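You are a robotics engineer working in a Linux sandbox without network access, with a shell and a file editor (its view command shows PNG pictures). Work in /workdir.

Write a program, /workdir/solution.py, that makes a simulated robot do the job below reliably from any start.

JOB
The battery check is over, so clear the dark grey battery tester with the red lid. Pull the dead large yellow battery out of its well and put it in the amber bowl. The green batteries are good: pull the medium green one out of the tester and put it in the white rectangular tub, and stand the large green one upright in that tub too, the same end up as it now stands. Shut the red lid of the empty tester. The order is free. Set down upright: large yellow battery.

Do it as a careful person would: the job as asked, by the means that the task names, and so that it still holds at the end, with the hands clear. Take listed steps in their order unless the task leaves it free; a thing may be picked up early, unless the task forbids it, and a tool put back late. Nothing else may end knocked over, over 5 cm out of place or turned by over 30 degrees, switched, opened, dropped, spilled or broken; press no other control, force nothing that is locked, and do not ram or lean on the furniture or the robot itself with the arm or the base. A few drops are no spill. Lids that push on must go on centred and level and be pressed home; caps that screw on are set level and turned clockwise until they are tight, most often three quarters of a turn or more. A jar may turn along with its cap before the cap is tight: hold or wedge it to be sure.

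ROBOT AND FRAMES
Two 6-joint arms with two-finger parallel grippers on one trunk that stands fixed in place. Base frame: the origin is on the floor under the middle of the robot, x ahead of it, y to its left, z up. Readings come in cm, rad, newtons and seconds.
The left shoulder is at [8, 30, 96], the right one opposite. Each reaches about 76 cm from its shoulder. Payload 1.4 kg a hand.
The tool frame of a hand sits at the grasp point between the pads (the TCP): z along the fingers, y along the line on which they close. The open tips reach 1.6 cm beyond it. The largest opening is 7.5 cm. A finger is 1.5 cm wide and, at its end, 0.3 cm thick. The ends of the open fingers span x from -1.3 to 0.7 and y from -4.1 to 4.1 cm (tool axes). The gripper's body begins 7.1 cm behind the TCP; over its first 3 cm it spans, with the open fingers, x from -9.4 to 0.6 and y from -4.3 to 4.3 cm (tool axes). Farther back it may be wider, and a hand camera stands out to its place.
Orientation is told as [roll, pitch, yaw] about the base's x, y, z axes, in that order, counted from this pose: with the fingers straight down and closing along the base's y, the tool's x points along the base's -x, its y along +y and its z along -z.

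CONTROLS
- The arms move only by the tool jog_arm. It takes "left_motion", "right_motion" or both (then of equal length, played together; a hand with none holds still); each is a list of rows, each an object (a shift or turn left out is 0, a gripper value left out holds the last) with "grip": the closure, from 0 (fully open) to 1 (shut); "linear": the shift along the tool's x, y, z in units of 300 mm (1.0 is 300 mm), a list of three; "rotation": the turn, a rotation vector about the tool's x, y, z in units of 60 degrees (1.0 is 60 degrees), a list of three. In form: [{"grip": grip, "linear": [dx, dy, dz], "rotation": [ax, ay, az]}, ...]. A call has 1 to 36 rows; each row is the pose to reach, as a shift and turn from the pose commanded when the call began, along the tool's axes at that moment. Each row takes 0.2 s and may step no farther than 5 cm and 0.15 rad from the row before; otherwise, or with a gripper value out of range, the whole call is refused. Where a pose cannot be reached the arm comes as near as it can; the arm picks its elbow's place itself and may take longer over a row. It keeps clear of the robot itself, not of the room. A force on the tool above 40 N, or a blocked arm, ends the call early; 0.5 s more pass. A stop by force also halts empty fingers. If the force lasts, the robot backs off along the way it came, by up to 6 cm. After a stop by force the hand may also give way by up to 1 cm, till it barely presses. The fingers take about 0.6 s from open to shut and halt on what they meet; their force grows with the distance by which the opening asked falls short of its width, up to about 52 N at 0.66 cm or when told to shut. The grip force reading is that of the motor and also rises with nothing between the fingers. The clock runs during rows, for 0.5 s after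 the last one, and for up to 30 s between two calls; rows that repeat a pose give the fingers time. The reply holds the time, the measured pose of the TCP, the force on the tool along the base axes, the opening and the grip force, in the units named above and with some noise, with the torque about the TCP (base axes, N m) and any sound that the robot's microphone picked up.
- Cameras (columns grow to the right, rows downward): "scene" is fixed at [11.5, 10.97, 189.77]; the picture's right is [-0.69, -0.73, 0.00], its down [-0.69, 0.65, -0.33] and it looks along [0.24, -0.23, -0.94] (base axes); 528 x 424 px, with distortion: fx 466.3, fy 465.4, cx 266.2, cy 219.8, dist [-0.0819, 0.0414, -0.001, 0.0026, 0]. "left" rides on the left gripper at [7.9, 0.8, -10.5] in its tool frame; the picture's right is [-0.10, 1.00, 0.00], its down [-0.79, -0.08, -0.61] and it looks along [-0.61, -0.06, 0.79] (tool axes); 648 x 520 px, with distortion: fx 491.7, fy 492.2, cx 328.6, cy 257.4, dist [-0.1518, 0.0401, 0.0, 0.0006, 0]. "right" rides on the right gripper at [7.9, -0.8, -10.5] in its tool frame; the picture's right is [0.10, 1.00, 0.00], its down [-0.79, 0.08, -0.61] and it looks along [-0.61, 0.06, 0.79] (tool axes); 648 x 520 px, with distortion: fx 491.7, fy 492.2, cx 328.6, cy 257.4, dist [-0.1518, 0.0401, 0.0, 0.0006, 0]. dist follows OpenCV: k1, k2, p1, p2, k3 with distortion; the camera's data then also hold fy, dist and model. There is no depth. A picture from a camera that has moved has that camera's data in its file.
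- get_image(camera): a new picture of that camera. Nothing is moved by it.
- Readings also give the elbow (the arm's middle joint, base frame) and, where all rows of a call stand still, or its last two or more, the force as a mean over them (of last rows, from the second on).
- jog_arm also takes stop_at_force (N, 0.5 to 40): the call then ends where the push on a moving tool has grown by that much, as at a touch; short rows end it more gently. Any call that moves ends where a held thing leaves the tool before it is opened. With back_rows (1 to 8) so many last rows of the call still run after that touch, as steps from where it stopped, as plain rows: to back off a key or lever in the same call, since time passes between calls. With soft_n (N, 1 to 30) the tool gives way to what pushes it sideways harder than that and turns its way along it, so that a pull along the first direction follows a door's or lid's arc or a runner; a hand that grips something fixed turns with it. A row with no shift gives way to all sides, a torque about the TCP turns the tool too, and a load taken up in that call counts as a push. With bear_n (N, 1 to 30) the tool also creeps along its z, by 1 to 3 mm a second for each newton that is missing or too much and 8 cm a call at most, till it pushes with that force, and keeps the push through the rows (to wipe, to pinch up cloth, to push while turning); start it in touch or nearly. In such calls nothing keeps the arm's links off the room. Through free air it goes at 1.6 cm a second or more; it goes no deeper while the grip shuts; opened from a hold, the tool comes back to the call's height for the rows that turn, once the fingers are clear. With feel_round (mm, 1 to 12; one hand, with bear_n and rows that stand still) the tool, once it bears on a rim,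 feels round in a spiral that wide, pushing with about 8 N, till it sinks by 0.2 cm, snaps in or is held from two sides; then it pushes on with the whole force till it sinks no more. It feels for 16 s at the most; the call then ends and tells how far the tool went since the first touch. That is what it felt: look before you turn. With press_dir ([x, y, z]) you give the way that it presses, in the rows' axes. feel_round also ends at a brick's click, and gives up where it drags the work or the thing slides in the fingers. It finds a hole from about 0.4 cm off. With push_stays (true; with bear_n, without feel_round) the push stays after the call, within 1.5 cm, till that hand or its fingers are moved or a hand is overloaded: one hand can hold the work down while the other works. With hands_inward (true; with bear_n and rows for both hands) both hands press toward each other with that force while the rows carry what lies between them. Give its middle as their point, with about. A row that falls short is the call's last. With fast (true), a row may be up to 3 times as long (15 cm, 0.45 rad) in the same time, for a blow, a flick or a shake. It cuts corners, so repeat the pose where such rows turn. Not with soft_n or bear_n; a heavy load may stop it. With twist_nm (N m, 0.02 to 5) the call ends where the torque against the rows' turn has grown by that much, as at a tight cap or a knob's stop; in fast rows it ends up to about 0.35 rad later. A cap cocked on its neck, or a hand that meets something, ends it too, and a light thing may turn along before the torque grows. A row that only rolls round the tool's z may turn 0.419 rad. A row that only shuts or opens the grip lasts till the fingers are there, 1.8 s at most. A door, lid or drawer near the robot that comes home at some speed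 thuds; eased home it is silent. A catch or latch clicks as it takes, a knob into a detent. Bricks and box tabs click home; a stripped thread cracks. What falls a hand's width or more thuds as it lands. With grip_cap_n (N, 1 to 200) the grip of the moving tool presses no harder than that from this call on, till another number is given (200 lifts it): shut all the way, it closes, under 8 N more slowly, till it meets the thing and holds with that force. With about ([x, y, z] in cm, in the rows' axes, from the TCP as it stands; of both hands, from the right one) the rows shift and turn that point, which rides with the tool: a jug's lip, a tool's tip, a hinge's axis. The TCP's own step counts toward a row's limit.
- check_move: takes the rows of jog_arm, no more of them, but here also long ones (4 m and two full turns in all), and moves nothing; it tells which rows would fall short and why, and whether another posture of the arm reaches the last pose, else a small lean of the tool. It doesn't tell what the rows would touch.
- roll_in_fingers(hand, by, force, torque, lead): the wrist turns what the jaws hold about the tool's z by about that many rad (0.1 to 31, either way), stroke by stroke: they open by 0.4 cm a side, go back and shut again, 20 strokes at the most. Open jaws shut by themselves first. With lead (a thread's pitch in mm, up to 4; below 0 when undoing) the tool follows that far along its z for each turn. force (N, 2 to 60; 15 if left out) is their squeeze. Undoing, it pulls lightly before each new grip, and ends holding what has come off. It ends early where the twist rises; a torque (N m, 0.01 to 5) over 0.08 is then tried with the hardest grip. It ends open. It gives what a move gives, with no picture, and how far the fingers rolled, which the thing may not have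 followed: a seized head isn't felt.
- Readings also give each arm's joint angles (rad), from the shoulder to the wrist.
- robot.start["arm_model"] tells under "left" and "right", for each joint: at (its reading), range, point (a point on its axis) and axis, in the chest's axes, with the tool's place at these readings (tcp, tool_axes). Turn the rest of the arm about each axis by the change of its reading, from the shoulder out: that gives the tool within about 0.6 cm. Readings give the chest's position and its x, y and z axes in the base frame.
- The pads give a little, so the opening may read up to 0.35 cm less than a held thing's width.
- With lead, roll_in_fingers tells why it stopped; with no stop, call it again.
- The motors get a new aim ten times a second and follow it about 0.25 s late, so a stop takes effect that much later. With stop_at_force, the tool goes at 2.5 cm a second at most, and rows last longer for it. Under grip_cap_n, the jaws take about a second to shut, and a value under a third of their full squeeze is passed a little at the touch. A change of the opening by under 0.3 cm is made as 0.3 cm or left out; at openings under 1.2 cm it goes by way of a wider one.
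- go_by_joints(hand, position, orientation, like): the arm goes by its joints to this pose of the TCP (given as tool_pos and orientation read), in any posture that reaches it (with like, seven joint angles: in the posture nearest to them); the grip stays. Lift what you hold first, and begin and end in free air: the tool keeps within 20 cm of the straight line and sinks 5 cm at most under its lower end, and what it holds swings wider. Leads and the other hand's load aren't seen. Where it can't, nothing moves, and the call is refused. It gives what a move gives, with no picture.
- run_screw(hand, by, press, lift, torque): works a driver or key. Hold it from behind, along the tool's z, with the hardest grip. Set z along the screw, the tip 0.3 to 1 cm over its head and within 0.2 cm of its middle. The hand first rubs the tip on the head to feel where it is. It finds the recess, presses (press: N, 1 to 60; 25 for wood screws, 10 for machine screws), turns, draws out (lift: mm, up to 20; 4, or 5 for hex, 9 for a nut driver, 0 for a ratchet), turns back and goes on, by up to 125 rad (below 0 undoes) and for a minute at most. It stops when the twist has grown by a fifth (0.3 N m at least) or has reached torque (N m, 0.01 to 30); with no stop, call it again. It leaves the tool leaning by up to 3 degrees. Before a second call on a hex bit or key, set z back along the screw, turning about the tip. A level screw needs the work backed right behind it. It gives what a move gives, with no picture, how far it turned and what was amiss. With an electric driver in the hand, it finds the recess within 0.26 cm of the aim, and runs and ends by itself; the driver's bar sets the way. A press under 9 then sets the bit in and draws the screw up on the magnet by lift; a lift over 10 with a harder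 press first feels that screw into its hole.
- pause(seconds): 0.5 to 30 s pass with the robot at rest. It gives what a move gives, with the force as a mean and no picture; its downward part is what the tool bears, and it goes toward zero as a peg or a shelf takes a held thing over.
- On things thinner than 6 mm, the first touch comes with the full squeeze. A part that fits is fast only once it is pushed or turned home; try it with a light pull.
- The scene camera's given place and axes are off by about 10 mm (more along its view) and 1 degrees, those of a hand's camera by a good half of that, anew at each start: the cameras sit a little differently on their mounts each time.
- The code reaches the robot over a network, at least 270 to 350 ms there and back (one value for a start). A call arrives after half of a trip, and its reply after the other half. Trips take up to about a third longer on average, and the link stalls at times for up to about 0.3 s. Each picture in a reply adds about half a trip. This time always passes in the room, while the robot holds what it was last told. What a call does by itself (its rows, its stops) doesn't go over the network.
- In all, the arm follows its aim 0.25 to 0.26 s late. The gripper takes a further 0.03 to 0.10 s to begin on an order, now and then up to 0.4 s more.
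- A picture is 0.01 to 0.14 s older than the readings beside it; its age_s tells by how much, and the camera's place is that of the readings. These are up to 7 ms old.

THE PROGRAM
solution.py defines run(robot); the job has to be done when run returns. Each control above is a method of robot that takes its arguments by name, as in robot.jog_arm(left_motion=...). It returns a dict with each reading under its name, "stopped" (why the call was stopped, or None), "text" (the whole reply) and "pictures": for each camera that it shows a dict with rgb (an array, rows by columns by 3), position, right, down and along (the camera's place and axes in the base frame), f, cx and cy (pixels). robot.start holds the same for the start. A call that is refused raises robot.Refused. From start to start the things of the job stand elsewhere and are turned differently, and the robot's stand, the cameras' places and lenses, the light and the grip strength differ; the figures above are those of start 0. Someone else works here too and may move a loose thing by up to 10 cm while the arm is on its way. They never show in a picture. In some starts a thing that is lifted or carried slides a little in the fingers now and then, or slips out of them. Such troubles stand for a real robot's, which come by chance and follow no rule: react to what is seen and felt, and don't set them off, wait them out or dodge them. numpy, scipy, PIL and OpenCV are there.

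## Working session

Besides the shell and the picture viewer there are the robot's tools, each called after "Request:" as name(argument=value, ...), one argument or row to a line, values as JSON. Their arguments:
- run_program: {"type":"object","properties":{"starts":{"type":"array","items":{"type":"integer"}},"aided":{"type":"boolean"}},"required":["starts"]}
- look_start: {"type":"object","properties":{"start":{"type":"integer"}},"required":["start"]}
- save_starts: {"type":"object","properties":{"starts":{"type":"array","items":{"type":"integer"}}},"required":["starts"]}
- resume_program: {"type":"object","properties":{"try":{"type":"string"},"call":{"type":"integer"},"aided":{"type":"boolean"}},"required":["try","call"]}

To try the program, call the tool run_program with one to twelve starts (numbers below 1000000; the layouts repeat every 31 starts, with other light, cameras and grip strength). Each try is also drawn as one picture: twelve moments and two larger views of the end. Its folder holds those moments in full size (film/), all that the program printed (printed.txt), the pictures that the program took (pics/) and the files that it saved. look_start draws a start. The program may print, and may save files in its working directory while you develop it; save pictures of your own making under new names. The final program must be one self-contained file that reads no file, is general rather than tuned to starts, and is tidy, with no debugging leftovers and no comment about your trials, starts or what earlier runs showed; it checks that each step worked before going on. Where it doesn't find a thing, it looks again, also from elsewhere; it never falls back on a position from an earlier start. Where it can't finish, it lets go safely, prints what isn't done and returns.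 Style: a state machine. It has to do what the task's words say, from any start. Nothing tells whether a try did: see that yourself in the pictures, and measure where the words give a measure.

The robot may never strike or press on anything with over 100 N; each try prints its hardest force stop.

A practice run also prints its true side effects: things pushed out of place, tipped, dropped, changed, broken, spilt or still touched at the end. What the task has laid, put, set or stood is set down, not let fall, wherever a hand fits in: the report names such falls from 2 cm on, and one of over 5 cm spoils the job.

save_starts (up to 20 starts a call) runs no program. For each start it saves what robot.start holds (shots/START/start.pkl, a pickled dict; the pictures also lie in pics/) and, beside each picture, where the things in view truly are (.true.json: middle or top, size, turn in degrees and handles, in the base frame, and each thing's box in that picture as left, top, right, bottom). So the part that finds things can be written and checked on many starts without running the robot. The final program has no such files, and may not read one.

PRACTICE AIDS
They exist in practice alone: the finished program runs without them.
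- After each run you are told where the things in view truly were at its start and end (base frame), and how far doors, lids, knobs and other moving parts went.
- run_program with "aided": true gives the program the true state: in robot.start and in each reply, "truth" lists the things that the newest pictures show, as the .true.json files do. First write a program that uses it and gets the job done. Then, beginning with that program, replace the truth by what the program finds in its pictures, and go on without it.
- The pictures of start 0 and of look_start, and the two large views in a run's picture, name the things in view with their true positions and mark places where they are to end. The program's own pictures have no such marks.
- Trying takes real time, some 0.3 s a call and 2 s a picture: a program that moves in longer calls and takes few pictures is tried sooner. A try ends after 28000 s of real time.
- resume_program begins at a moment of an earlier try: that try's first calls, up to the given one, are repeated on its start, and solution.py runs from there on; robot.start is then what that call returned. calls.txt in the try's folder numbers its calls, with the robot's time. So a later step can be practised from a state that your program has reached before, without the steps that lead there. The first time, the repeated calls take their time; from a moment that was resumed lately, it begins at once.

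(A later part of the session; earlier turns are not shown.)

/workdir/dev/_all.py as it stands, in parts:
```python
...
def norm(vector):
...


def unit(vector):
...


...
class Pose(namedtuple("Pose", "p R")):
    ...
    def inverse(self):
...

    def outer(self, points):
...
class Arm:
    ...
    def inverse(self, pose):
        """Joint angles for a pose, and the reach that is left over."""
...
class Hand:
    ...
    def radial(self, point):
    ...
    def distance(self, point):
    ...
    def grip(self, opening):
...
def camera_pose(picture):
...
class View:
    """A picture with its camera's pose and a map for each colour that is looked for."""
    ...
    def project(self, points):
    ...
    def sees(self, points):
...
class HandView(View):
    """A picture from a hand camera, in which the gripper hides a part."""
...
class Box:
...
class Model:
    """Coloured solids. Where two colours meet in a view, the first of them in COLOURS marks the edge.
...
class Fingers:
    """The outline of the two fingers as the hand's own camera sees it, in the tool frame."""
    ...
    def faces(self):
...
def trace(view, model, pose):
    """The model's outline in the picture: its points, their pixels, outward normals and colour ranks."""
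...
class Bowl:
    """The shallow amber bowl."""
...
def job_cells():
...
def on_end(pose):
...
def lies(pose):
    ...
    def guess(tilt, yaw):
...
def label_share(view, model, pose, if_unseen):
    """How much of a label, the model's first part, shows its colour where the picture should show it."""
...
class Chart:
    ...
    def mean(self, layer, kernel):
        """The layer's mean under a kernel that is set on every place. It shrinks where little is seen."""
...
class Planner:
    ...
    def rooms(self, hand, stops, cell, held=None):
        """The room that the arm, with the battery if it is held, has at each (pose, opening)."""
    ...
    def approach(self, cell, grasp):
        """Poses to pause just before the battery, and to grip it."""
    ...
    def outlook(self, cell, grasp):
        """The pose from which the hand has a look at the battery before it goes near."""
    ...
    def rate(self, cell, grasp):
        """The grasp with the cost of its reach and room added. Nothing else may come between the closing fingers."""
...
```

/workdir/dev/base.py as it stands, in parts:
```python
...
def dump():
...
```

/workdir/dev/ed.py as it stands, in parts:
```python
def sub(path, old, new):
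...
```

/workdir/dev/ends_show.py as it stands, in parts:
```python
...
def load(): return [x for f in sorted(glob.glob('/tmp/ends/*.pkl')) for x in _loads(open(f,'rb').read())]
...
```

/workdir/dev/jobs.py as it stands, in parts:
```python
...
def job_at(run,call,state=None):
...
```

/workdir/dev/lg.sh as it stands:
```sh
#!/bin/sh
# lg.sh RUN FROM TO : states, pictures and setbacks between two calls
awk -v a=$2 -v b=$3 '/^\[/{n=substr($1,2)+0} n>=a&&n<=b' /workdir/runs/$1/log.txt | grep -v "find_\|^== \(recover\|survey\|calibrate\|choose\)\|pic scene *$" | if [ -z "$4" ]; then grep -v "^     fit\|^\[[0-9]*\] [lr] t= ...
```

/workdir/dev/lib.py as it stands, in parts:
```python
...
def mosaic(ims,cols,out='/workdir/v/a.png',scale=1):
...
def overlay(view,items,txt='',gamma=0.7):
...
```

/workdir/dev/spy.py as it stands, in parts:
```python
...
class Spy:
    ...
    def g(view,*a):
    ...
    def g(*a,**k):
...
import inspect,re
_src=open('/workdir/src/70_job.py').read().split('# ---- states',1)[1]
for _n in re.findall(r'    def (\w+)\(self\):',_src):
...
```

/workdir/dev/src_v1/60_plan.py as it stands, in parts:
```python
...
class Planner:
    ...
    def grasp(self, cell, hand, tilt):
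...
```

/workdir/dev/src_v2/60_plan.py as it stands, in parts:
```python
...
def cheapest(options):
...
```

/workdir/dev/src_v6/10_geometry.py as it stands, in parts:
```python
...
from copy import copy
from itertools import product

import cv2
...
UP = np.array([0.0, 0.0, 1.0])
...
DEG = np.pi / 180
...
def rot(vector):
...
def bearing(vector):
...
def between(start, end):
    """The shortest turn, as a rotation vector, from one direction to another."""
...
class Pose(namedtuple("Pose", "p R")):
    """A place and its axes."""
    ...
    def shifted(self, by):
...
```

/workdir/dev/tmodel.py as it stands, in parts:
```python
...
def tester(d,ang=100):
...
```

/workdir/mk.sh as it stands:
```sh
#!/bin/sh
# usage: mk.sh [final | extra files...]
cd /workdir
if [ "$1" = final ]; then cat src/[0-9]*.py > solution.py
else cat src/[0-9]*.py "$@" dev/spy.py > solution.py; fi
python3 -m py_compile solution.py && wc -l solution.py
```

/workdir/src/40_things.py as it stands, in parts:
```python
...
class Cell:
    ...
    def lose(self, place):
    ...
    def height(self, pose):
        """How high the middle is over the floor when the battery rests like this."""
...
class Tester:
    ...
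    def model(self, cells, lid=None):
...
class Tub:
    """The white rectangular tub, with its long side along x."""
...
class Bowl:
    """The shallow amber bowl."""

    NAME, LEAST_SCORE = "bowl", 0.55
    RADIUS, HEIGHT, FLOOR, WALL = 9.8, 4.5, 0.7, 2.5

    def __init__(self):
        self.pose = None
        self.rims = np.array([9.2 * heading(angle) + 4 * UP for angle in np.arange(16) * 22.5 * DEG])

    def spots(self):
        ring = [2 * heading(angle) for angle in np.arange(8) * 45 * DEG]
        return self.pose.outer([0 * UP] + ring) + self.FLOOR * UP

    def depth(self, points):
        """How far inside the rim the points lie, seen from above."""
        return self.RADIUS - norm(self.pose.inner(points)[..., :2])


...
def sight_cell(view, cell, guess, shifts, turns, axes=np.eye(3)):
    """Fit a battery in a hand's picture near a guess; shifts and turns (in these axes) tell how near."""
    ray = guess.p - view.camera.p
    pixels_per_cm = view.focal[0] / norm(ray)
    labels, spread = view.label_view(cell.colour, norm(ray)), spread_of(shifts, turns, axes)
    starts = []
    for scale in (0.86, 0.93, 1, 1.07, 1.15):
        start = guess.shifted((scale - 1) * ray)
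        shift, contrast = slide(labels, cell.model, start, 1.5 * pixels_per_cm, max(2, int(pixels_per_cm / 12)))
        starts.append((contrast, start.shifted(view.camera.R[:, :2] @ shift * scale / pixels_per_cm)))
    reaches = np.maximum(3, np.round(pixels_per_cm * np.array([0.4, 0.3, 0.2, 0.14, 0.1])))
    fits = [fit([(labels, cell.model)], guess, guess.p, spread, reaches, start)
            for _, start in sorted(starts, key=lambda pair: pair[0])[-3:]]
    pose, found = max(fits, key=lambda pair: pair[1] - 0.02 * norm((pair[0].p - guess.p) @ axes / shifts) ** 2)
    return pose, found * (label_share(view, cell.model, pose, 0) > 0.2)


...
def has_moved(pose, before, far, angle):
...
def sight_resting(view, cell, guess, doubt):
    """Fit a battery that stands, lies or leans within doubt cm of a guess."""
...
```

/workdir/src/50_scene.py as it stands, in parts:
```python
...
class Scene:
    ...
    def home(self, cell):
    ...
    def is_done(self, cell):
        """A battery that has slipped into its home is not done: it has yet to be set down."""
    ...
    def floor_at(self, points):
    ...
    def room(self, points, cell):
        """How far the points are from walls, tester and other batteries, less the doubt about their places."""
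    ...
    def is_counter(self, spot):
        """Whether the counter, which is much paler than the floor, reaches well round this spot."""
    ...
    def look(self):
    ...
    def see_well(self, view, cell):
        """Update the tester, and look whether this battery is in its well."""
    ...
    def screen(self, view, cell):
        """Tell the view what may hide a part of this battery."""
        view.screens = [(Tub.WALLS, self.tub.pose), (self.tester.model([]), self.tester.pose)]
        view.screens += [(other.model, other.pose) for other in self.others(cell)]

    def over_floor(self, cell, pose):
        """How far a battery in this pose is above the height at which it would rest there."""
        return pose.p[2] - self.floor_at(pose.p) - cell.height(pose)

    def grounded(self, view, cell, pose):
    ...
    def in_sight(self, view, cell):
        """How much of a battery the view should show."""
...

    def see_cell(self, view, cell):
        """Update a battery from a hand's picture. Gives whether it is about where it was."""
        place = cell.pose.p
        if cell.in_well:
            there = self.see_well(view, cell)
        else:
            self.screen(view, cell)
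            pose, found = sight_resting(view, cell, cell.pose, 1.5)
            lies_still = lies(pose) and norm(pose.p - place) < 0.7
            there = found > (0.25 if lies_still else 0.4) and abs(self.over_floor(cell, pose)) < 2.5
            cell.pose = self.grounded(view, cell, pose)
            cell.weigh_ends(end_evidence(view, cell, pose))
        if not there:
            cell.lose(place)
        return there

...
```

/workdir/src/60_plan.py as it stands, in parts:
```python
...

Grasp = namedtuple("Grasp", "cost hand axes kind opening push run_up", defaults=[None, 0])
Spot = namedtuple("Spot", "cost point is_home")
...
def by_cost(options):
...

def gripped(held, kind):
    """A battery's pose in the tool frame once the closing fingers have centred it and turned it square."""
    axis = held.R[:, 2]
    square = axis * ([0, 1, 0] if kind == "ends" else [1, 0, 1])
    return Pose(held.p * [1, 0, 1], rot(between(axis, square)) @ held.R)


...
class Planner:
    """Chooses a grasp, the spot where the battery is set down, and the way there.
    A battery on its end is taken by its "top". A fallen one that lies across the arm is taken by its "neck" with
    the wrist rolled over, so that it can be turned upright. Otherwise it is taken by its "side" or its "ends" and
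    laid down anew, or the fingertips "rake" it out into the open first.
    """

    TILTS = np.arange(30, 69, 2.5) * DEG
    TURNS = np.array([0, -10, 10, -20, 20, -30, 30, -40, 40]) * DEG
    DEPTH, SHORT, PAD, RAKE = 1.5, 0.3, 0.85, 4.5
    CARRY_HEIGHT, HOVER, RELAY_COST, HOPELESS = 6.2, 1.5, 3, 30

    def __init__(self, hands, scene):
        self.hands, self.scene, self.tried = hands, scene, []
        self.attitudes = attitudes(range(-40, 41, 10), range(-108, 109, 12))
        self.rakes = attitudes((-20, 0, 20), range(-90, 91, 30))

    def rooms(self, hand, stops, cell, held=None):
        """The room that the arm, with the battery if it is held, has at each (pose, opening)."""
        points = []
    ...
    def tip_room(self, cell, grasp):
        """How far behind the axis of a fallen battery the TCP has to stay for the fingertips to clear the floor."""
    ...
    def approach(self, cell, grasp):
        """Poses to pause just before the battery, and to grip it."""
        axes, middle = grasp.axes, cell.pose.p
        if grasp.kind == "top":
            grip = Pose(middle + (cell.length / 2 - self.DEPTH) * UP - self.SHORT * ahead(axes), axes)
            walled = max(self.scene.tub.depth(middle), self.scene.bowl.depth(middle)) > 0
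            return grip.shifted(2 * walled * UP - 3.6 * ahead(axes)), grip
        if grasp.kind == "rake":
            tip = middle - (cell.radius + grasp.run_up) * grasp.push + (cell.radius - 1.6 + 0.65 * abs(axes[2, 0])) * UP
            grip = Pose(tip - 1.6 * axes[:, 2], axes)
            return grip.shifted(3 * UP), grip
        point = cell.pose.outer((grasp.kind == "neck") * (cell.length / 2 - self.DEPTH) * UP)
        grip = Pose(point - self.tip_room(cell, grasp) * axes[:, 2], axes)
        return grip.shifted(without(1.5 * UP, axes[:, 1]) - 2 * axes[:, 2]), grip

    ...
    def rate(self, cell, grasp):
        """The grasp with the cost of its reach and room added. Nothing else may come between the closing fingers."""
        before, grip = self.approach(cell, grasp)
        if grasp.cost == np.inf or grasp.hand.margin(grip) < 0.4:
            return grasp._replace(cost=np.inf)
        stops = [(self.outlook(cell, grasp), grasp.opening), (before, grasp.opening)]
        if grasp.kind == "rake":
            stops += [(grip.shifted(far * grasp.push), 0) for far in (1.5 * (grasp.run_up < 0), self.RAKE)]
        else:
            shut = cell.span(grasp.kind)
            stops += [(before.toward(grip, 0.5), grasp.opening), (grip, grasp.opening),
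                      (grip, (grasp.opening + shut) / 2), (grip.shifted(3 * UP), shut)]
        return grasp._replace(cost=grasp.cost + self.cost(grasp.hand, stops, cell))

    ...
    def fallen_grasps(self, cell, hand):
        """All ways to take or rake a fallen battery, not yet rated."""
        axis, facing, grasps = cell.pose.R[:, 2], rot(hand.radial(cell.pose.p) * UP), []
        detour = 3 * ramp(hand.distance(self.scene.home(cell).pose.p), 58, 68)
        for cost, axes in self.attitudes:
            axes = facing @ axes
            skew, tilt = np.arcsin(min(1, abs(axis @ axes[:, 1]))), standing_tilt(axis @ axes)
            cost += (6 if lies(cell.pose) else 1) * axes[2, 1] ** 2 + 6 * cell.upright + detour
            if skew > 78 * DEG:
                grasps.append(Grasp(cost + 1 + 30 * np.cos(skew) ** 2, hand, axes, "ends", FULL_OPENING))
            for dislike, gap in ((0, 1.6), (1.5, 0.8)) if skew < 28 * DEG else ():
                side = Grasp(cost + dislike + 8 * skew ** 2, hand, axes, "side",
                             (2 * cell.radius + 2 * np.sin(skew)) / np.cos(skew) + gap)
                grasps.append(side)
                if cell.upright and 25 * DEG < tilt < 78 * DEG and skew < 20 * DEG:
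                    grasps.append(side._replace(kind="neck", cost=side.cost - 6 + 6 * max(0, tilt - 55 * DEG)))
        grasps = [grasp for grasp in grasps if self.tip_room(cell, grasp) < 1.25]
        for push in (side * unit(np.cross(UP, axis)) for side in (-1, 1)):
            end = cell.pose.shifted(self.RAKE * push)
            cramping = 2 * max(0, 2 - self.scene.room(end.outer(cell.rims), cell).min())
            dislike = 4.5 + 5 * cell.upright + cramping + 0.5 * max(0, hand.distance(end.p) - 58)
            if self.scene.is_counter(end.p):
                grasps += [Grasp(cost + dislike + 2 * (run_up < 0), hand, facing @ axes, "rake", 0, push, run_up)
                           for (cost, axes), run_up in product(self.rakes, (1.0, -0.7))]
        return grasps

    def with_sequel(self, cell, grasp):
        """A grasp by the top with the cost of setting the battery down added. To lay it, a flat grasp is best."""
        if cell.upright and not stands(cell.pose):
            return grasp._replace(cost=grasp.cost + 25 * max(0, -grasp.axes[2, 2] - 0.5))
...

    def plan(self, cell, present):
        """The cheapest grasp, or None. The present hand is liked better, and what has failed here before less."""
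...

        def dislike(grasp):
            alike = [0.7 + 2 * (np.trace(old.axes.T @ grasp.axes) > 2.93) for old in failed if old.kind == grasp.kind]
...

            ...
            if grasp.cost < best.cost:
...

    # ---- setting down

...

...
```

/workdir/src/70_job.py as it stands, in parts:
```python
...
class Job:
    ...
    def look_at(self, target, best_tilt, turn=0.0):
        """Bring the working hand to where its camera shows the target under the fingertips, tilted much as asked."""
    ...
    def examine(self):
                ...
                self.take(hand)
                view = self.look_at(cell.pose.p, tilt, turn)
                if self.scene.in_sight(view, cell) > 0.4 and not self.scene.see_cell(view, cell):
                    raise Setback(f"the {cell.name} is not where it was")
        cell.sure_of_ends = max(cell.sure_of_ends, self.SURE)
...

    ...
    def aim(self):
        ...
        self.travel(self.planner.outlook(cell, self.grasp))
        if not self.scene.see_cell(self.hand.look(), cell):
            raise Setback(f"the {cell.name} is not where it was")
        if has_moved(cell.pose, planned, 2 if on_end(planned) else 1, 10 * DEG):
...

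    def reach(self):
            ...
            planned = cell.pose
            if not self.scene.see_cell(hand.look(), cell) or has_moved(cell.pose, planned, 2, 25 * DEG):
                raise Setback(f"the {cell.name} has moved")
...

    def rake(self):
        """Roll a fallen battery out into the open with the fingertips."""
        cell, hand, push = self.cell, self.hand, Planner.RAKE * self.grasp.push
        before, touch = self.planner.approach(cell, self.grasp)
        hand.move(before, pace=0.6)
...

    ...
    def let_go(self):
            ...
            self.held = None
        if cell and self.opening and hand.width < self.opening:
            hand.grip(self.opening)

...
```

```bash
cd /workdir && dev/lg.sh 066_start98 253 900 all | grep -v "l t=\|r t=" | awk '/^== /{st=$2} /fit/{if (st=="reach"||st=="aim") print; next} /end_ev|patches/{next} {print}' | cut -c1-170 | head -130
```

```text
[253] pic scene medium[62.0, -5.3, 92.7]t90
== search medium green 
[256] pic right 
     plan ('medium green', ('right', 'ends', 10.9))
== aim medium green ends o7.5 ru0 push None right t -50 tilt 46 yaw 39 slope -2 skew 78 at [61.08 -4.64 92.72] up [ 0.47 -0.88  0.01]
[259] pic right 
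     fit [61.15 -4.59 92.75] up=[ 0.48 -0.88 -0.03] f=0.89 
== reach medium green 
[266] pic right 
     fit [61.15 -4.59 92.75] up=[ 0.48 -0.88 -0.03] f=0.00 tool [0.89 0.01 3.68]
!! SETBACK reach the medium green has moved
== search medium green 
[273] pic right 
     plan ('medium green', ('left', 'side', 9.4))
== aim medium green side o4.1 ru0 push None left t 142 tilt 53 yaw -58 slope 6 skew 0 at [60.91 -4.78 92.62] up [ 0.46 -0.89  0.01]
[277] pic left 
     fit [61.4  -4.55 92.73] up=[ 0.44 -0.9   0.03] f=0.52 
== reach medium green 
[284] pic left 
     fit [61.74 -4.49 92.78] up=[ 0.42 -0.91  0.02] f=0.00 
!! SETBACK reach the medium green has moved
== search medium green 
[292] pic right 
     plan ('medium green', ('right', 'ends', 10.3))
== aim medium green ends o7.5 ru0 push None right t -64 tilt 46 yaw 39 slope -2 skew 78 at [61.14 -4.3  92.74] up [ 0.49 -0.87 -0.04]
[295] pic right 
     fit [61.3  -4.45 92.68] up=[ 0.51 -0.86 -0.03] f=0.91 
== reach medium green 
[302] pic right 
     fit [61.3  -4.45 92.68] up=[ 0.51 -0.86 -0.03] f=0.00 tool [ 0.88 -0.05  3.61]
!! SETBACK reach the medium green has moved
== search medium green 
[309] pic right 
     plan ('medium green', ('right', 'ends', 15.9))
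== aim medium green ends o7.5 ru0 push None right t -51 tilt 46 yaw 39 slope -2 skew 79 at [61.08 -4.61 92.72] up [ 0.49 -0.87  0.  ]
[312] pic right 
     fit [61.09 -4.66 92.75] up=[ 0.47 -0.88 -0.02] f=0.88 
== reach medium green 
[319] pic right 
     fit [61.09 -4.66 92.75] up=[ 0.47 -0.88 -0.02] f=0.00 tool [ 0.84 -0.06  3.75]
!! SETBACK reach the medium green has moved
== search medium green 
[326] pic right 
     plan ('medium green', ('left', 'side', 11.9))
== aim medium green side o4.2 ru0 push None left t 143 tilt 53 yaw -58 slope 6 skew 1 at [60.88 -4.72 92.63] up [ 0.47 -0.88 -0.  ]
[330] pic left 
     fit [61.36 -4.53 92.77] up=[ 0.45 -0.89  0.03] f=0.54 
== reach medium green 
[336] pic left 
     fit [61.72 -4.81 92.86] up=[ 0.35 -0.94 -0.01] f=0.00 
!! SETBACK reach the medium green has moved
== search medium green 
[343] pic right 
     plan ('medium green', ('left', 'rake', 16.3))
== aim medium green rake o0.0 ru1.0 push [-0.88 -0.48  0.  ] left t -166 tilt 55 yaw -32 slope -45 skew 40 at [61.17 -4.37 92.72] up [ 0.48 -0.87 -0.04]
[347] pic left 
     fit [61.21 -4.3  92.86] up=[ 0.45 -0.89  0.02] f=0.72 
== rake medium green 
[357] pic scene medium[58.8, -7.5, 92.6]t90
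== search medium green 
[360] pic right 
[363] pic left 
     plan ('medium green', ('right', 'side', 17.1))
== aim medium green side o5.0 ru0 push None right t 143 tilt 54 yaw -28 slope -1 skew 19 at [57.78 -6.63 92.83] up [ 0.69 -0.72  0.03]
[367] pic right 
     fit [57.78 -6.63 92.83] up=[ 0.69 -0.72  0.03] f=0.00 
!! SETBACK aim the medium green is not where it was
== search medium green 
[373] pic right 
[376] pic left 
     plan ('medium green', ('right', 'rake', 18.4))
== aim medium green rake o0.0 ru1.0 push [-0.72 -0.69  0.  ] right t 126 tilt 44 yaw -6 slope 5 skew 34 at [58.04 -6.81 92.84] up [ 0.69 -0.72  0.06]
[380] pic right 
     fit [57.79 -7.32 92.82] up=[ 0.67 -0.74  0.06] f=0.00 
!! SETBACK aim the medium green is not where it was
== search medium green 
[387] pic right 
[390] pic left 
[393] pic right 
[396] pic left 
[399] pic right 
[402] pic left 
[404] pic left 
     plan ('medium green', ('right', 'rake', 17.1))
== aim medium green rake o0.0 ru1.0 push [ 0.71  0.7  -0.  ] right t -55 tilt 40 yaw 57 slope -3 skew 74 at [57.93 -6.18 92.83] up [ 0.7  -0.71  0.02]
[408] pic right 
     fit [57.93 -6.18 92.83] up=[ 0.7  -0.71  0.02] f=0.00 
!! SETBACK aim the medium green is not where it was
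== search medium green 
[415] pic right 
[418] pic left 
     plan ('medium green', ('left', 'side', 18.4))
== aim medium green side o4.3 ru0 push None left t 139 tilt 51 yaw -48 slope -6 skew 3 at [57.74 -6.61 92.85] up [ 0.69 -0.72  0.03]
[421] pic left 
     fit [57.82 -6.31 92.8 ] up=[ 0.69 -0.73  0.03] f=0.60 
== reach medium green 
[428] pic left 
     fit [57.48 -5.98 92.82] up=[ 0.67 -0.74  0.03] f=0.00 tool [ 1.09 -0.04  3.47]
!! SETBACK reach the medium green has moved
== search medium green 
[435] pic right 
[438] pic left 
     plan ('medium green', ('left', 'side', 20.1))
== aim medium green side o5.0 ru0 push None left t 139 tilt 50 yaw -35 slope -9 skew 19 at [58.03 -6.77 92.83] up [ 0.69 -0.72  0.06]
[441] pic left 
     fit [57.78 -6.46 92.73] up=[ 0.69 -0.73  0.03] f=0.54 
== reach medium green 
[446] pic left 
     fit [57.76 -5.89 92.76] up=[ 0.7  -0.71  0.01] f=0.53 
[450] pic left 
     fit [57.7  -5.91 92.94] up=[ 0.7  -0.71  0.02] f=0.51 
== close medium green 
!! SETBACK close the fingers did not close on the medium green alone
[466] pic scene large[64.9, -15.1, 93.5]t90 medium[59.8, -7.4, 92.6]t90 tub[60.1, -16.8, 93.4]
     plan ('medium green', ('right', 'rake', 15.2))
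== aim medium green rake o0.0 ru1.0 push [ 0.71  0.7  -0.  ] right t 127 tilt 40 yaw 25 slope 0 skew 71 at [57.7  -5.91 92.94] up [ 0.7  -0.71  0.02]
[469] pic right 
     fit [57.3  -6.48 92.88] up=[ 0.67 -0.74  0.02] f=0.00 
!! SETBACK aim the medium green is not where it was
== search medium green 
[476] pic right 
[479] pic left 
     plan ('large green', ('right', 'side', 7.6))
== aim large green side o5.2 ru0 push None right t 134 tilt 48 yaw 42 slope -13 skew 10 at [ 63.74 -14.32  93.51] up [0.44 0.9  0.02]
[483] pic right 
     fit [ 63.29 -15.22  93.94] up=[ 0.43  0.9  -0.  ] f=0.66 
     plan ('large green', ('right', 'side', 7.1))
== aim large green side o5.0 ru0 push None right t 141 tilt 52 yaw 54 slope -7 skew 5 at [ 63.29 -15.22  93.94] up [ 0.43  0.9  -0.  ]
[488] pic right 
     fit [ 63.17 -15.57  93.99] up=[ 0.43  0.9  -0.  ] f=0.72 
```

```bash
cd /workdir && python3 dev/ovs.py 3 066_start98:259,266,284,367,380,428
```

```text
(no output)
```

View /workdir/v/a.png

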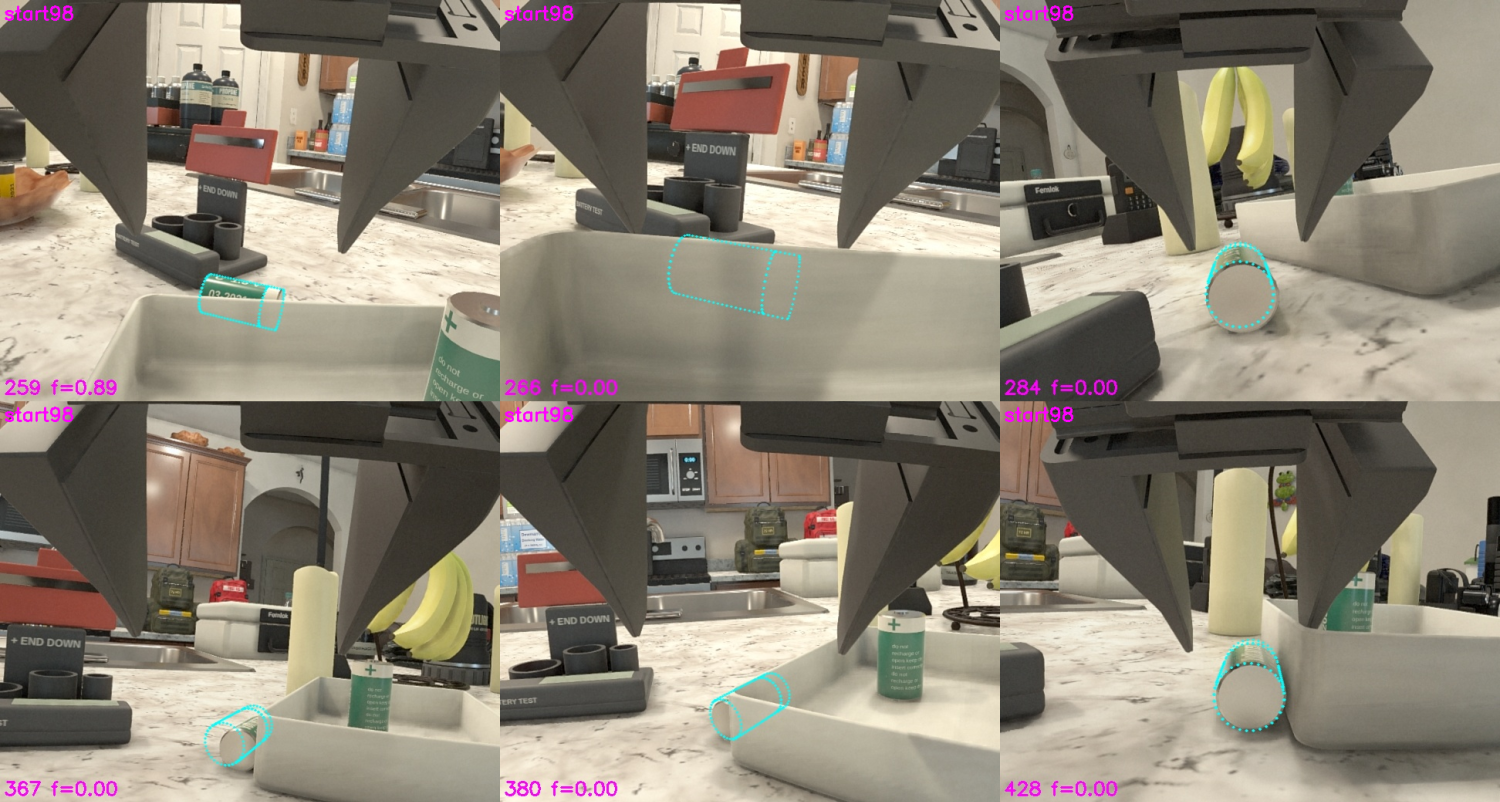

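```bash
cd /workdir && cat > dev/t9.py <<'E'
exec(open('/workdir/dev/jobs.py').read())
def loads(b):
    u=pickle.Unpickler(io.BytesIO(b)); u.persistent_load=lambda k: None if k in('ROBOT','BIG') else globals()[k]; return u.load()
rows=[]
for d in sorted(glob.glob('/workdir/runs/0[56]*')):
    if not os.path.exists(d+'/sights.pkl'): continue
    try:
        S,L=pickle.load(open(d+'/log.pkl','rb')); snaps=pickle.load(open(d+'/snap.pkl','rb')); sights=[loads(b) for b in pickle.load(open(d+'/sights.pkl','rb'))]
    except Exception as e: print(d,e); continue
    cells={c.name:c for c in job_cells()}
    for s in sights:
        st=[x[1] for x in snaps if x[0]<s['n']][-1]
        if st not in('aim','reach','verify','inspect'): continue
        pic=L[s['n']-1][2]['pictures'][s['side']]; cell=cells[s['cell']]; guess=s['args'][0]
        if not lies(guess) and s['found']>0.45: continue
        v=View(pic,s['camera'],0.9); v.screens=s['screens']
        mask=np.zeros(v.hidden.shape,np.uint8)
        for corners in Fingers(s['width']).faces():
            rim=np.vstack([np.linspace(a,b,6) for a,b in zip(corners,np.roll(corners,-1,0))]); cv2.fillPoly(mask,[v.project(s['tool'].outer(rim)).astype(np.int32)],1)
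        v.hidden=cv2.dilate(mask,np.ones((7,7),np.uint8))>0
        ins=v.sees(guess.outer(cell.rims)).mean(); eo=abs(unit(guess.p-v.camera.p)@guess.R[:,2]); ls=label_share(v,cell.model,s['pose'],-1)
        rows.append((s['found'],ins,eo,ls,st,os.path.basename(d),s['n'],cell.name[:8],'lies' if lies(guess) else 'end' if on_end(guess) else 'lean',norm(s['pose'].p-guess.p)))
pickle.dump(rows,open('/workdir/v/rows.pkl','wb'))
print(len(rows))
for r in sorted(rows):
    if r[0]<0.45 or r[1]<0.5 or r[3]<0.3: print('f %.2f in %.2f endon %.2f label %.2f'%r[:4],*r[4:9],'%.1f'%r[9])
E
python3 dev/t9.py
```

```text
149
f 0.00 in 0.00 endon 0.21 label -1.00 reach 066_start98 302 medium g lies 0.0
f 0.00 in 0.00 endon 0.24 label -1.00 reach 066_start98 266 medium g lies 0.0
f 0.00 in 0.00 endon 0.24 label -1.00 aim 066_start98 408 medium g lies 0.0
f 0.00 in 0.00 endon 0.25 label -1.00 reach 066_start98 319 medium g lies 0.0
f 0.00 in 0.12 endon 0.68 label 0.00 aim 066_start98 380 medium g lies 0.6
f 0.00 in 0.17 endon 0.26 label 0.00 aim 066_start98 469 medium g lies 0.7
f 0.00 in 0.17 endon 0.88 label -1.00 aim 066_start98 367 medium g lies 0.0
f 0.00 in 0.58 endon 0.87 label 0.00 aim 066_start98 521 medium g lies 1.5
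f 0.00 in 0.71 endon 0.97 label 0.11 reach 066_start98 428 medium g lies 0.6
f 0.00 in 1.00 endon 0.89 label 0.00 aim 066_start128 154 large ye lies 0.9
f 0.00 in 1.00 endon 0.97 label 0.02 reach 066_start98 284 medium g lies 0.4
f 0.00 in 1.00 endon 0.97 label 0.03 reach 066_start98 336 medium g lies 0.4
f 0.21 in 1.00 endon 0.15 label 0.63 aim 066_start128 145 large ye lean 1.0
f 0.28 in 1.00 endon 0.96 label 0.43 reach 065_start22 61 medium g lies 0.3
f 0.31 in 0.96 endon 0.40 label 0.67 aim 066_start95 242 large ye end 2.7
f 0.31 in 1.00 endon 0.96 label 0.38 reach 065_start22 56 medium g lies 0.6
f 0.33 in 1.00 endon 0.13 label 0.35 reach 054_start63 33 large gr end 1.5
f 0.37 in 1.00 endon 0.93 label 0.23 reach 066_start95 461 medium g lies 0.3
f 0.41 in 1.00 endon 0.96 label 0.75 reach 066_start96 71 large gr lies 0.1
f 0.42 in 1.00 endon 0.96 label 0.82 reach 066_start96 67 large gr lies 0.4
f 0.43 in 0.96 endon 0.95 label 0.61 reach 066_start94 300 medium g lies 5.8
f 0.43 in 1.00 endon 0.89 label 0.53 aim 066_start95 455 medium g lies 0.5
f 0.44 in 1.00 endon 0.91 label 0.92 reach 066_start99 124 medium g lies 0.4
f 0.53 in 0.46 endon 0.93 label 0.34 reach 066_start98 446 medium g lies 0.6
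f 0.54 in 0.46 endon 0.86 label 0.40 aim 066_start98 441 medium g lies 0.4
f 0.88 in 0.25 endon 0.22 label 0.73 aim 066_start98 312 medium g lies 0.1
f 0.89 in 0.29 endon 0.24 label 0.82 aim 066_start98 259 medium g lies 0.1
f 0.91 in 0.33 endon 0.20 label 0.82 aim 066_start98 295 medium g lies 0.2
```

```bash
cd /workdir && rm -rf dev/src_v7 && cp -r src dev/src_v7 && python3 - <<'E'
import sys; sys.path.insert(0,'/workdir/dev')
from ed import sub
# ---- sighting
sub('40_things.py','''    RADIUS, HEIGHT, FLOOR, WALL = 9.8, 4.5, 0.7, 2.5
''','''    RADIUS, HEIGHT, FLOOR, WALL = 9.8, 4.5, 0.7, 2.5
    WALLS = Model([Box("plain", [4.7, -2.5, -3.2], [9.8, 2.5, -2.9], Pose(0 * UP, rot(yaw * UP) @ rot([0, -0.66, 0])))
                   for yaw in np.arange(12) * 30 * DEG])
''')
sub('40_things.py','''    """Fit a battery in a hand's picture near a guess; shifts and turns (in these axes) tell how near."""
''','''    """Fit a battery in a hand's picture near a guess; shifts and turns (in these axes) tell how near.

    The label has to show its colour, unless a known battery is seen end on, where glare washes it out.
    """
''')
sub('40_things.py','''    return pose, found * (label_share(view, cell.model, pose, 0) > 0.2)
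''','''    end_on = cell.pose is not None and abs(unit(ray) @ pose.R[:, 2]) > 0.85
    return pose, found * (end_on or label_share(view, cell.model, pose, 0) > 0.2)
''')
sub('50_scene.py','''        view.screens = [(Tub.WALLS, self.tub.pose), (self.tester.model([]), self.tester.pose)]
''','''        view.screens = [(home.WALLS, home.pose) for home in (self.tub, self.bowl)]
        view.screens += [(self.tester.model([]), self.tester.pose)]
''')
sub('50_scene.py','''        """How far a battery in this pose is above the height at which it would rest there."""
        return pose.p[2] - self.floor_at(pose.p) - cell.height(pose)
''','''        """How far a battery in this pose is above the nearest height at which it could rest there."""
        return min(pose.p[2] - cell.height(pose) - self.floor_at(pose.outer(np.vstack([cell.core, cell.rims]))), key=abs)
''')
sub('50_scene.py','''    def see_cell(self, view, cell):
        """Update a battery from a hand's picture. Gives whether it is about where it was."""
        place = cell.pose.p
        if cell.in_well:
            there = self.see_well(view, cell)
        else:
            self.screen(view, cell)
            pose, found = sight_resting(view, cell, cell.pose, 1.5)
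''','''    def see_cell(self, view, cell, may_hide=False):
        """Update a battery from a hand's picture. Gives whether it is about where it was, or may be hidden there."""
        place = cell.pose.p
        if cell.in_well:
            there = self.see_well(view, cell)
        else:
            hidden = self.in_sight(view, cell) < 0.4
            pose, found = sight_resting(view, cell, cell.pose, 1.5)
            if may_hide and hidden and found < 0.7:
                return True
''')
sub('70_job.py','''                view = self.look_at(cell.pose.p, tilt, turn)
                if self.scene.in_sight(view, cell) > 0.4 and not self.scene.see_cell(view, cell):
''','''                if not self.scene.see_cell(self.look_at(cell.pose.p, tilt, turn), cell, may_hide=True):
''')
sub('70_job.py','''        if not self.scene.see_cell(self.hand.look(), cell):
''','''        if not self.scene.see_cell(self.hand.look(), cell, may_hide=True):
''')
sub('70_job.py','''            if not self.scene.see_cell(hand.look(), cell) or has_moved(''','''            if not self.scene.see_cell(hand.look(), cell, may_hide=True) or has_moved(''')
sub('70_job.py','''        if cell and self.opening and hand.width < self.opening:
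''','''        elif cell and cell.pose is not None and not on_end(cell.pose) and not self.scene.is_done(cell):
            cell.lose(cell.pose.p)
        if cell and self.opening and hand.width < self.opening:
''')
# ---- raking
sub('60_plan.py','''            tip = middle - (cell.radius + grasp.run_up) * grasp.push + (cell.radius - 1.6 + 0.65 * abs(axes[2, 0])) * UP
''','''            way = unit(grasp.push)
            behind = grasp.run_up + (cell.length / 2 if abs(way @ cell.pose.R[:, 2]) > 0.5 else cell.radius)
            tip = middle - behind * way + (cell.radius - 1.6 + 0.65 * abs(axes[2, 0])) * UP
''')
sub('60_plan.py','''            stops += [(grip.shifted(far * grasp.push), 0) for far in (1.5 * (grasp.run_up < 0), self.RAKE)]
''','''            stops += [(grip.shifted(share * grasp.push), 0) for share in ((grasp.run_up < 0) / 3, 1)]
''')
old=open('/workdir/src/60_plan.py').read()
a=old.index('        grasps = [grasp for grasp in grasps if self.tip_room'); b=old.index('    def with_sequel')
sub('60_plan.py',old[a:b],'''        return [grasp for grasp in grasps if self.tip_room(cell, grasp) < 1.25]

    def cost_after(self, cell, push):
        """What it will cost to take a fallen battery once it has been pushed so."""
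        start, axis = cell.pose, cell.pose.R[:, 2]
        middle = np.r_[(start.p + push)[:2], self.scene.floor_at(start.p + push) + cell.radius]
        cell.pose = Pose(middle, rot(between(axis, axis * [1, 1, 0])) @ start.R)
        cramping = max(0, 2 - self.scene.room(cell.pose.outer(cell.rims), cell).min())
        rake_on = 13 + cramping + 0.5 * max(0, min(hand.distance(middle) for hand in self.hands) - 58)
        grasps = [grasp for hand in self.hands for grasp in self.fallen_grasps(cell, hand)]
        cost = cheapest(grasps, partial(self.rate, cell), Grasp(rake_on)).cost
        cell.pose = start
        return cost

    def rake_strokes(self, cell):
        """All ways to roll or slide a fallen battery as far as it has room, not yet rated."""
        scene, rims, strokes = self.scene, cell.pose.outer(cell.rims), []
        across, tightest = unit(np.cross(UP, cell.pose.R[:, 2])), min(scene.room(rims, cell).min(), -0.4) - 0.3
        for side, way in product((-1, 1), [across] + [np.cross(UP, across)] * int(lies(cell.pose))):
            pushes = np.arange(0, self.RAKE + 0.1, 0.5)[:, None] * side * way
            *_, push = takewhile(lambda push: scene.room(rims + push, cell).min() > tightest, pushes)
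            if norm(push) > 1.7 and scene.is_counter(cell.pose.p + push):
                dislike = self.RAKE_COST + (way is not across) + self.cost_after(cell, push)
                strokes += [Grasp(cost + dislike + 2 * (run_up < 0), hand, rot(hand.radial(cell.pose.p) * UP) @ axes,
                                  "rake", 0, push, run_up)
                            for hand, (cost, axes), run_up in product(self.hands, self.rakes, (1.0, -0.7))]
        return strokes

''')
old=open('/workdir/src/60_plan.py').read()
a=old.index('        def dislike(grasp):'); b=old.index('    # ---- setting down')
sub('60_plan.py',old[a:b],'''        def weighed(grasp):
            alike = [0.7 + 2 * (np.trace(old.axes.T @ grasp.axes) > 2.93) for old in failed if old.kind == grasp.kind]
            return grasp._replace(cost=grasp.cost + sum(alike) + 0.4 * (grasp.hand is not present))

        options, complete = ((self.standing_grasps, self.with_sequel) if on_end(cell.pose)
                             else (self.fallen_grasps, self.rate))
        grasps = [weighed(grasp) for hand in self.hands for grasp in options(cell, hand)]
        best = cheapest(grasps, partial(complete, cell), Grasp(self.HOPELESS))
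        if not on_end(cell.pose) and best.cost > self.RAKE_COST + 2:
            best = cheapest(map(weighed, self.rake_strokes(cell)), partial(self.rate, cell), best)
        return best if best.hand else None

''')
sub('60_plan.py','''Grasp = namedtuple("Grasp", "cost hand axes kind opening push run_up", defaults=[None, 0])''','''Grasp = namedtuple("Grasp", "cost hand axes kind opening push run_up", defaults=[None] * 6)''')
sub('60_plan.py','''def gripped(held''','''def cheapest(options, complete, best):
    """The best of the options once each has the rest of its cost added, unless none beats the best so far."""
    for option in by_cost(options):
        if option.cost < best.cost:
            best = by_cost([best, complete(option)])[0]
    return best


def gripped(held''')
sub('60_plan.py','''    CARRY_HEIGHT, HOVER, RELAY_COST, HOPELESS = 6.2, 1.5, 3, 30
''','''    CARRY_HEIGHT, HOVER = 6.2, 1.5
    RELAY_COST, RAKE_COST, HOPELESS = 3, 3, 40
''')
sub('70_job.py','''        """Roll a fallen battery out into the open with the fingertips."""
        cell, hand, push = self.cell, self.hand, Planner.RAKE * self.grasp.push
''','''        """Roll or slide a fallen battery out into the open with the fingertips."""
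        cell, hand, push = self.cell, self.hand, self.grasp.push
''')
sub('10_geometry.py','from itertools import product\n','from functools import partial\nfrom itertools import product, takewhile\n')
E
awk 'length>120 {print FILENAME": "FNR}' src/*; cat > dev/t10.py <<'E'
exec(open('/workdir/dev/jobs.py').read())
def show(cell,g,t):
    if not g: print('   None',f'{t:.1f}s'); return
    A=g.axes; print('   ',g.hand.side,g.kind,round(g.cost,1),f"tilt {np.arccos(-A[2,2])/DEG:.0f} yaw {bearing(A[:,2])/DEG:.0f} slope {np.arcsin(A[2,1])/DEG:.0f} o{g.opening:.1f}",g.push,g.run_up,f'{t:.1f}s')
for run in sys.argv[1:]:
    run,calls=(run.split(':')+[''])[:2]
    snaps=pickle.load(open(f'/workdir/runs/{run}/snap.pkl','rb'))
    for n in sorted({x[0] for x in snaps if x[1]=='choose'}):
        if calls and str(n) not in calls.split(','): continue
        job,n,L=job_at(run,n,'choose')
        for cell in job.cells:
            if cell.pose is not None and not on_end(cell.pose) and not job.scene.is_done(cell):
                print(run,n,cell.name,cell.pose.p,cell.pose.R[:,2]); t=time.time(); g=job.planner.plan(cell,job.hand); show(cell,g,time.time()-t)
E
python3 dev/t10.py 066_start128:123,151,167 066_start98:256,343,363,404 066_start94:292
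```

```text
src/50_scene.py: 244
066_start128 123 large yellow battery [61.56 23.22 94.63] [-0.35  0.63 -0.69]
    left rake 10.3 tilt 40 yaw -7 slope 0 o0.0 [-3.93 -2.19  0.  ] -0.7 1.4s
066_start128 151 large yellow battery [63.51 24.92 93.16] [-0.92  0.38 -0.05]
    left side 24.2 tilt 48 yaw -32 slope 4 o5.4 None None 1.2s
066_start128 167 large yellow battery [62.85 24.81 93.15] [-0.92  0.38 -0.03]
    left side 28.1 tilt 44 yaw -35 slope 1 o5.4 None None 2.0s
066_start98 256 medium green battery [61.08 -4.64 92.72] [ 0.47 -0.88  0.01]
    right ends 10.9 tilt 46 yaw 39 slope -2 o7.5 None None 0.5s
066_start98 343 medium green battery [61.17 -4.37 92.72] [ 0.48 -0.87 -0.04]
    left side 18.0 tilt 56 yaw -44 slope -6 o5.1 None None 0.6s
066_start98 363 medium green battery [57.78 -6.63 92.83] [ 0.69 -0.72  0.03]
    right rake 15.2 tilt 35 yaw 24 slope 0 o0.0 [ 3.25  3.11 -0.  ] 1.0 2.0s
066_start98 404 medium green battery [57.93 -6.18 92.83] [ 0.7  -0.71  0.02]
    left rake 17.5 tilt 44 yaw -64 slope 40 o0.0 [ 3.21  3.15 -0.  ] -0.7 2.5s
066_start94 292 medium green battery [63.16  4.04 92.68] [ 0.94 -0.34  0.08]
    left side 12.8 tilt 55 yaw -24 slope 10 o4.6 None None 0.7s
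```

```bash
cd /workdir && cat > dev/t11.py <<'E'
exec(open('/workdir/dev/jobs.py').read())
job,n,L=job_at('066_start128',167,'choose'); cell=job.cells[1]; P=job.planner
print(cell.pose.p,cell.pose.R[:,2], job.tester.pose.p, job.scene.bowl.pose.p, job.scene.room(cell.pose.outer(cell.rims),cell).min())
S=P.rake_strokes(cell)
for push in {tuple(s.push) for s in S}:
    g=by_cost([P.rate(cell,s) for s in S if tuple(s.push)==push]); print(np.array(push),P.cost_after(cell,np.array(push)))
    for x in g[:3]:
        A=x.axes; b,gr=P.approach(cell,x)
        print('    ',x.hand.side,round(x.cost,1),f"tilt {np.arccos(-A[2,2])/DEG:.0f} yaw {bearing(A[:,2])/DEG:.0f} slope {np.arcsin(A[2,1])/DEG:.0f} ru {x.run_up}",P.rooms(x.hand,[(P.outlook(cell,x),0),(b,0),(gr,0),(gr.shifted(x.push),0)],cell))
ims=[]
for n,side in((151,'left'),(154,'left'),(167,'right')):
    pic=L[n-1][2]['pictures'][side]; h=[h for h in job.hands if h.side==side][0]; h.reply=L[n-2][2]
    v=HandView(pic,h,h.arm.inverse(camera_pose(pic)@h.told_mount.inverse())[0])
    M=Model([Box('pale',*p.ends,p.pose) for p in Bowl.WALLS.parts])
    ims.append(overlay(v,[(M,job.scene.bowl.pose),(cell.model,cell.pose)],f'{job.scene.in_sight(v,cell):.2f}'))
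mosaic(ims,3,scale=0.75)
E
python3 dev/t11.py
```

```text
[62.85 24.81 93.15] [-0.92  0.38 -0.03] [70.75 15.66 91.4 ] [67.   33.75 91.4 ] -1.856969306884246
[ 1.73  4.15 -0.  ] 16.45918722135377
     left 41.0 tilt 35 yaw -5 slope -30 ru -0.7 [ 6.3   0.24 -1.21 -1.06]
     left 41.6 tilt 40 yaw -5 slope -19 ru -0.7 [ 5.89  0.22 -0.81 -1.28]
     left 41.6 tilt 30 yaw -5 slope -26 ru -0.7 [ 6.3   0.23 -1.31 -0.96]
[-4.15  1.73 -0.  ] 16.828307055797268
     left 32.9 tilt 53 yaw 20 slope -11 ru 1.0 [ 7.7   0.02 -0.5  -0.77]
     left 33.1 tilt 57 yaw 19 slope -14 ru 1.0 [ 7.7   0.01 -0.54 -0.77]
     left 33.4 tilt 48 yaw 22 slope -8 ru 1.0 [ 7.7   0.02 -0.47 -0.77]
```

View /workdir/v/a.png

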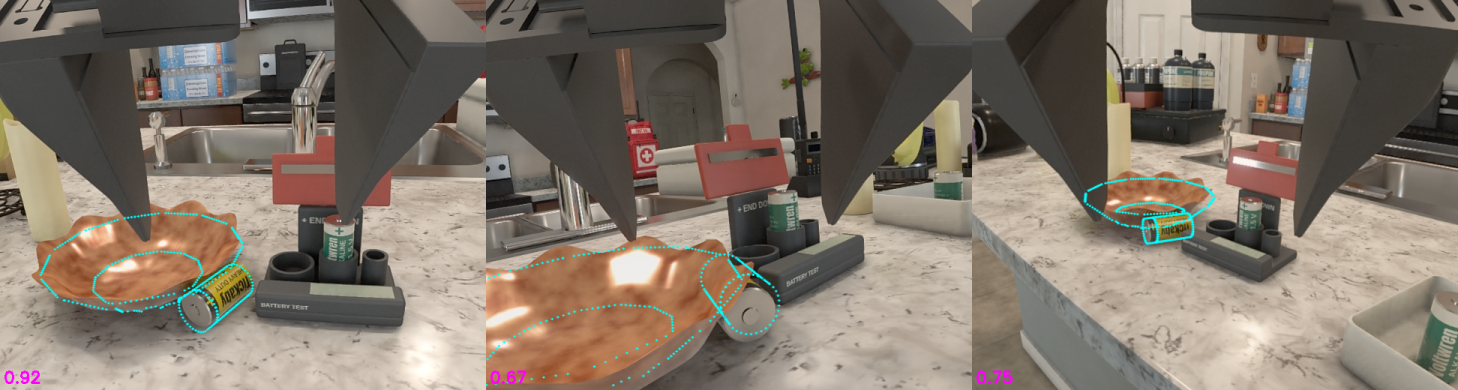

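```bash
cd /workdir && python3 - <<'E'
import sys; sys.path.insert(0,'/workdir/dev')
from ed import sub
sub('60_plan.py','''        scene, rims, strokes = self.scene, cell.pose.outer(cell.rims), []
        across, tightest = unit(np.cross(UP, cell.pose.R[:, 2])), min(scene.room(rims, cell).min(), -0.4) - 0.3
''','''        scene, core, strokes = self.scene, cell.pose.outer(cell.core), []
        across, tightest = unit(np.cross(UP, cell.pose.R[:, 2])), min(scene.room(core, cell).min(), cell.radius) - 0.6
''')
sub('60_plan.py','scene.room(rims + push, cell)','scene.room(core + push, cell)')
sub('50_scene.py','''        return min(pose.p[2] - cell.height(pose) - self.floor_at(pose.outer(np.vstack([cell.core, cell.rims]))), key=abs)
''','''        floors = self.floor_at(pose.outer(np.vstack([cell.core, cell.rims])))
        return min(pose.p[2] - cell.height(pose) - floors, key=abs)
''')
E
python3 dev/t11.py; cat dev/res.py; cat dev/resume.txt; cat dev/sum.sh
```

```text
[62.85 24.81 93.15] [-0.92  0.38 -0.03] [70.75 15.66 91.4 ] [67.   33.75 91.4 ] -1.856969306884246
[-4.15  1.73 -0.  ] 16.828307055797268
     left 32.9 tilt 53 yaw 20 slope -11 ru 1.0 [ 7.7   0.02 -0.5  -0.77]
     left 33.1 tilt 57 yaw 19 slope -14 ru 1.0 [ 7.7   0.01 -0.54 -0.77]
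     left 33.4 tilt 48 yaw 22 slope -8 ru 1.0 [ 7.7   0.02 -0.47 -0.77]


def run(robot):
    best=None
    for line in open('/workdir/dev/resume.txt'):
        d,call,*state=line.split(); call=int(call)
        t=[float(l.split()[1]) for l in open(f'/workdir/runs/{d}/calls.txt') if l.split()[0]==str(call)][0]
        gap=abs(t-robot.start['clock'])
        if best is None or gap<best[0]: best=(gap,state[2] if len(state)>2 else d,int(state[1]) if len(state)>1 else call,state[0] if state else None,state[3] if len(state)>3 else None)
    assert best[0]<1.5,best
    job,name=restore(best[1],best[2],robot,best[3])
    note('resumed',best,name)
    if best[4]:
        name=best[4]
        for h in job.hands: h.resync()
    if name=='pull_lid' and best[1]<'020': name='check_lid'
    def first():
        del job.survey; return getattr(job,name)
    job.survey=first; job.run()
056_start22 118 carry 115 057_start22 recover
#!/bin/sh
# short trace of runs: sum.sh 018
for d in /workdir/runs/$1_start*; do echo "--- $(basename $d) $(grep -c '^\[' $d/log.txt) calls $(grep -o ' t=[0-9]*' $d/log.txt | tail -1) lid $(grep lid_angle $d/log.txt | awk '{printf "%s ",$2}') presses $(sed -n '/== press_lid/,/== check_lid/p' $d/log.txt | grep -c '^\[') clicks $(grep -c click $d/log.txt)"; awk '/^\[/{n=$1} /^!!/{print n, substr($0,12,110)} /^== (examine|hang|search)/{print n,$0}' $d/log.txt | head -${2:-14}; done
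```

```bash
cd /workdir && printf '066_start128 151 choose\n066_start98 256 choose\n066_start95 242 choose\n' > dev/resume.txt; dev/lg.sh 066_start95 225 246 | head -20; ./mk.sh dev/res.py
```

```text
[225] pic left 
     end_evidence 0.61
!! SETBACK aim the large yellow is not where it was
== search large yellow 
     patches []
[231] pic left 
[233] pic left 
[236] pic right 
     end_evidence 0.45
== examine large yellow 
[238] pic right 
     end_evidence 0.41
     plan ('large yellow', ('left', 'top', 3.3))
== aim large yellow top o5.8 ru0 push None left t 55 tilt 55 yaw -8 slope 0 skew 0 at [64.86 21.63 96.57] up [0. 0. 1.]
[242] pic left 
     end_evidence 0.0
!! SETBACK aim the large yellow is not where it was
== search large yellow 
     patches []
2215 solution.py
```

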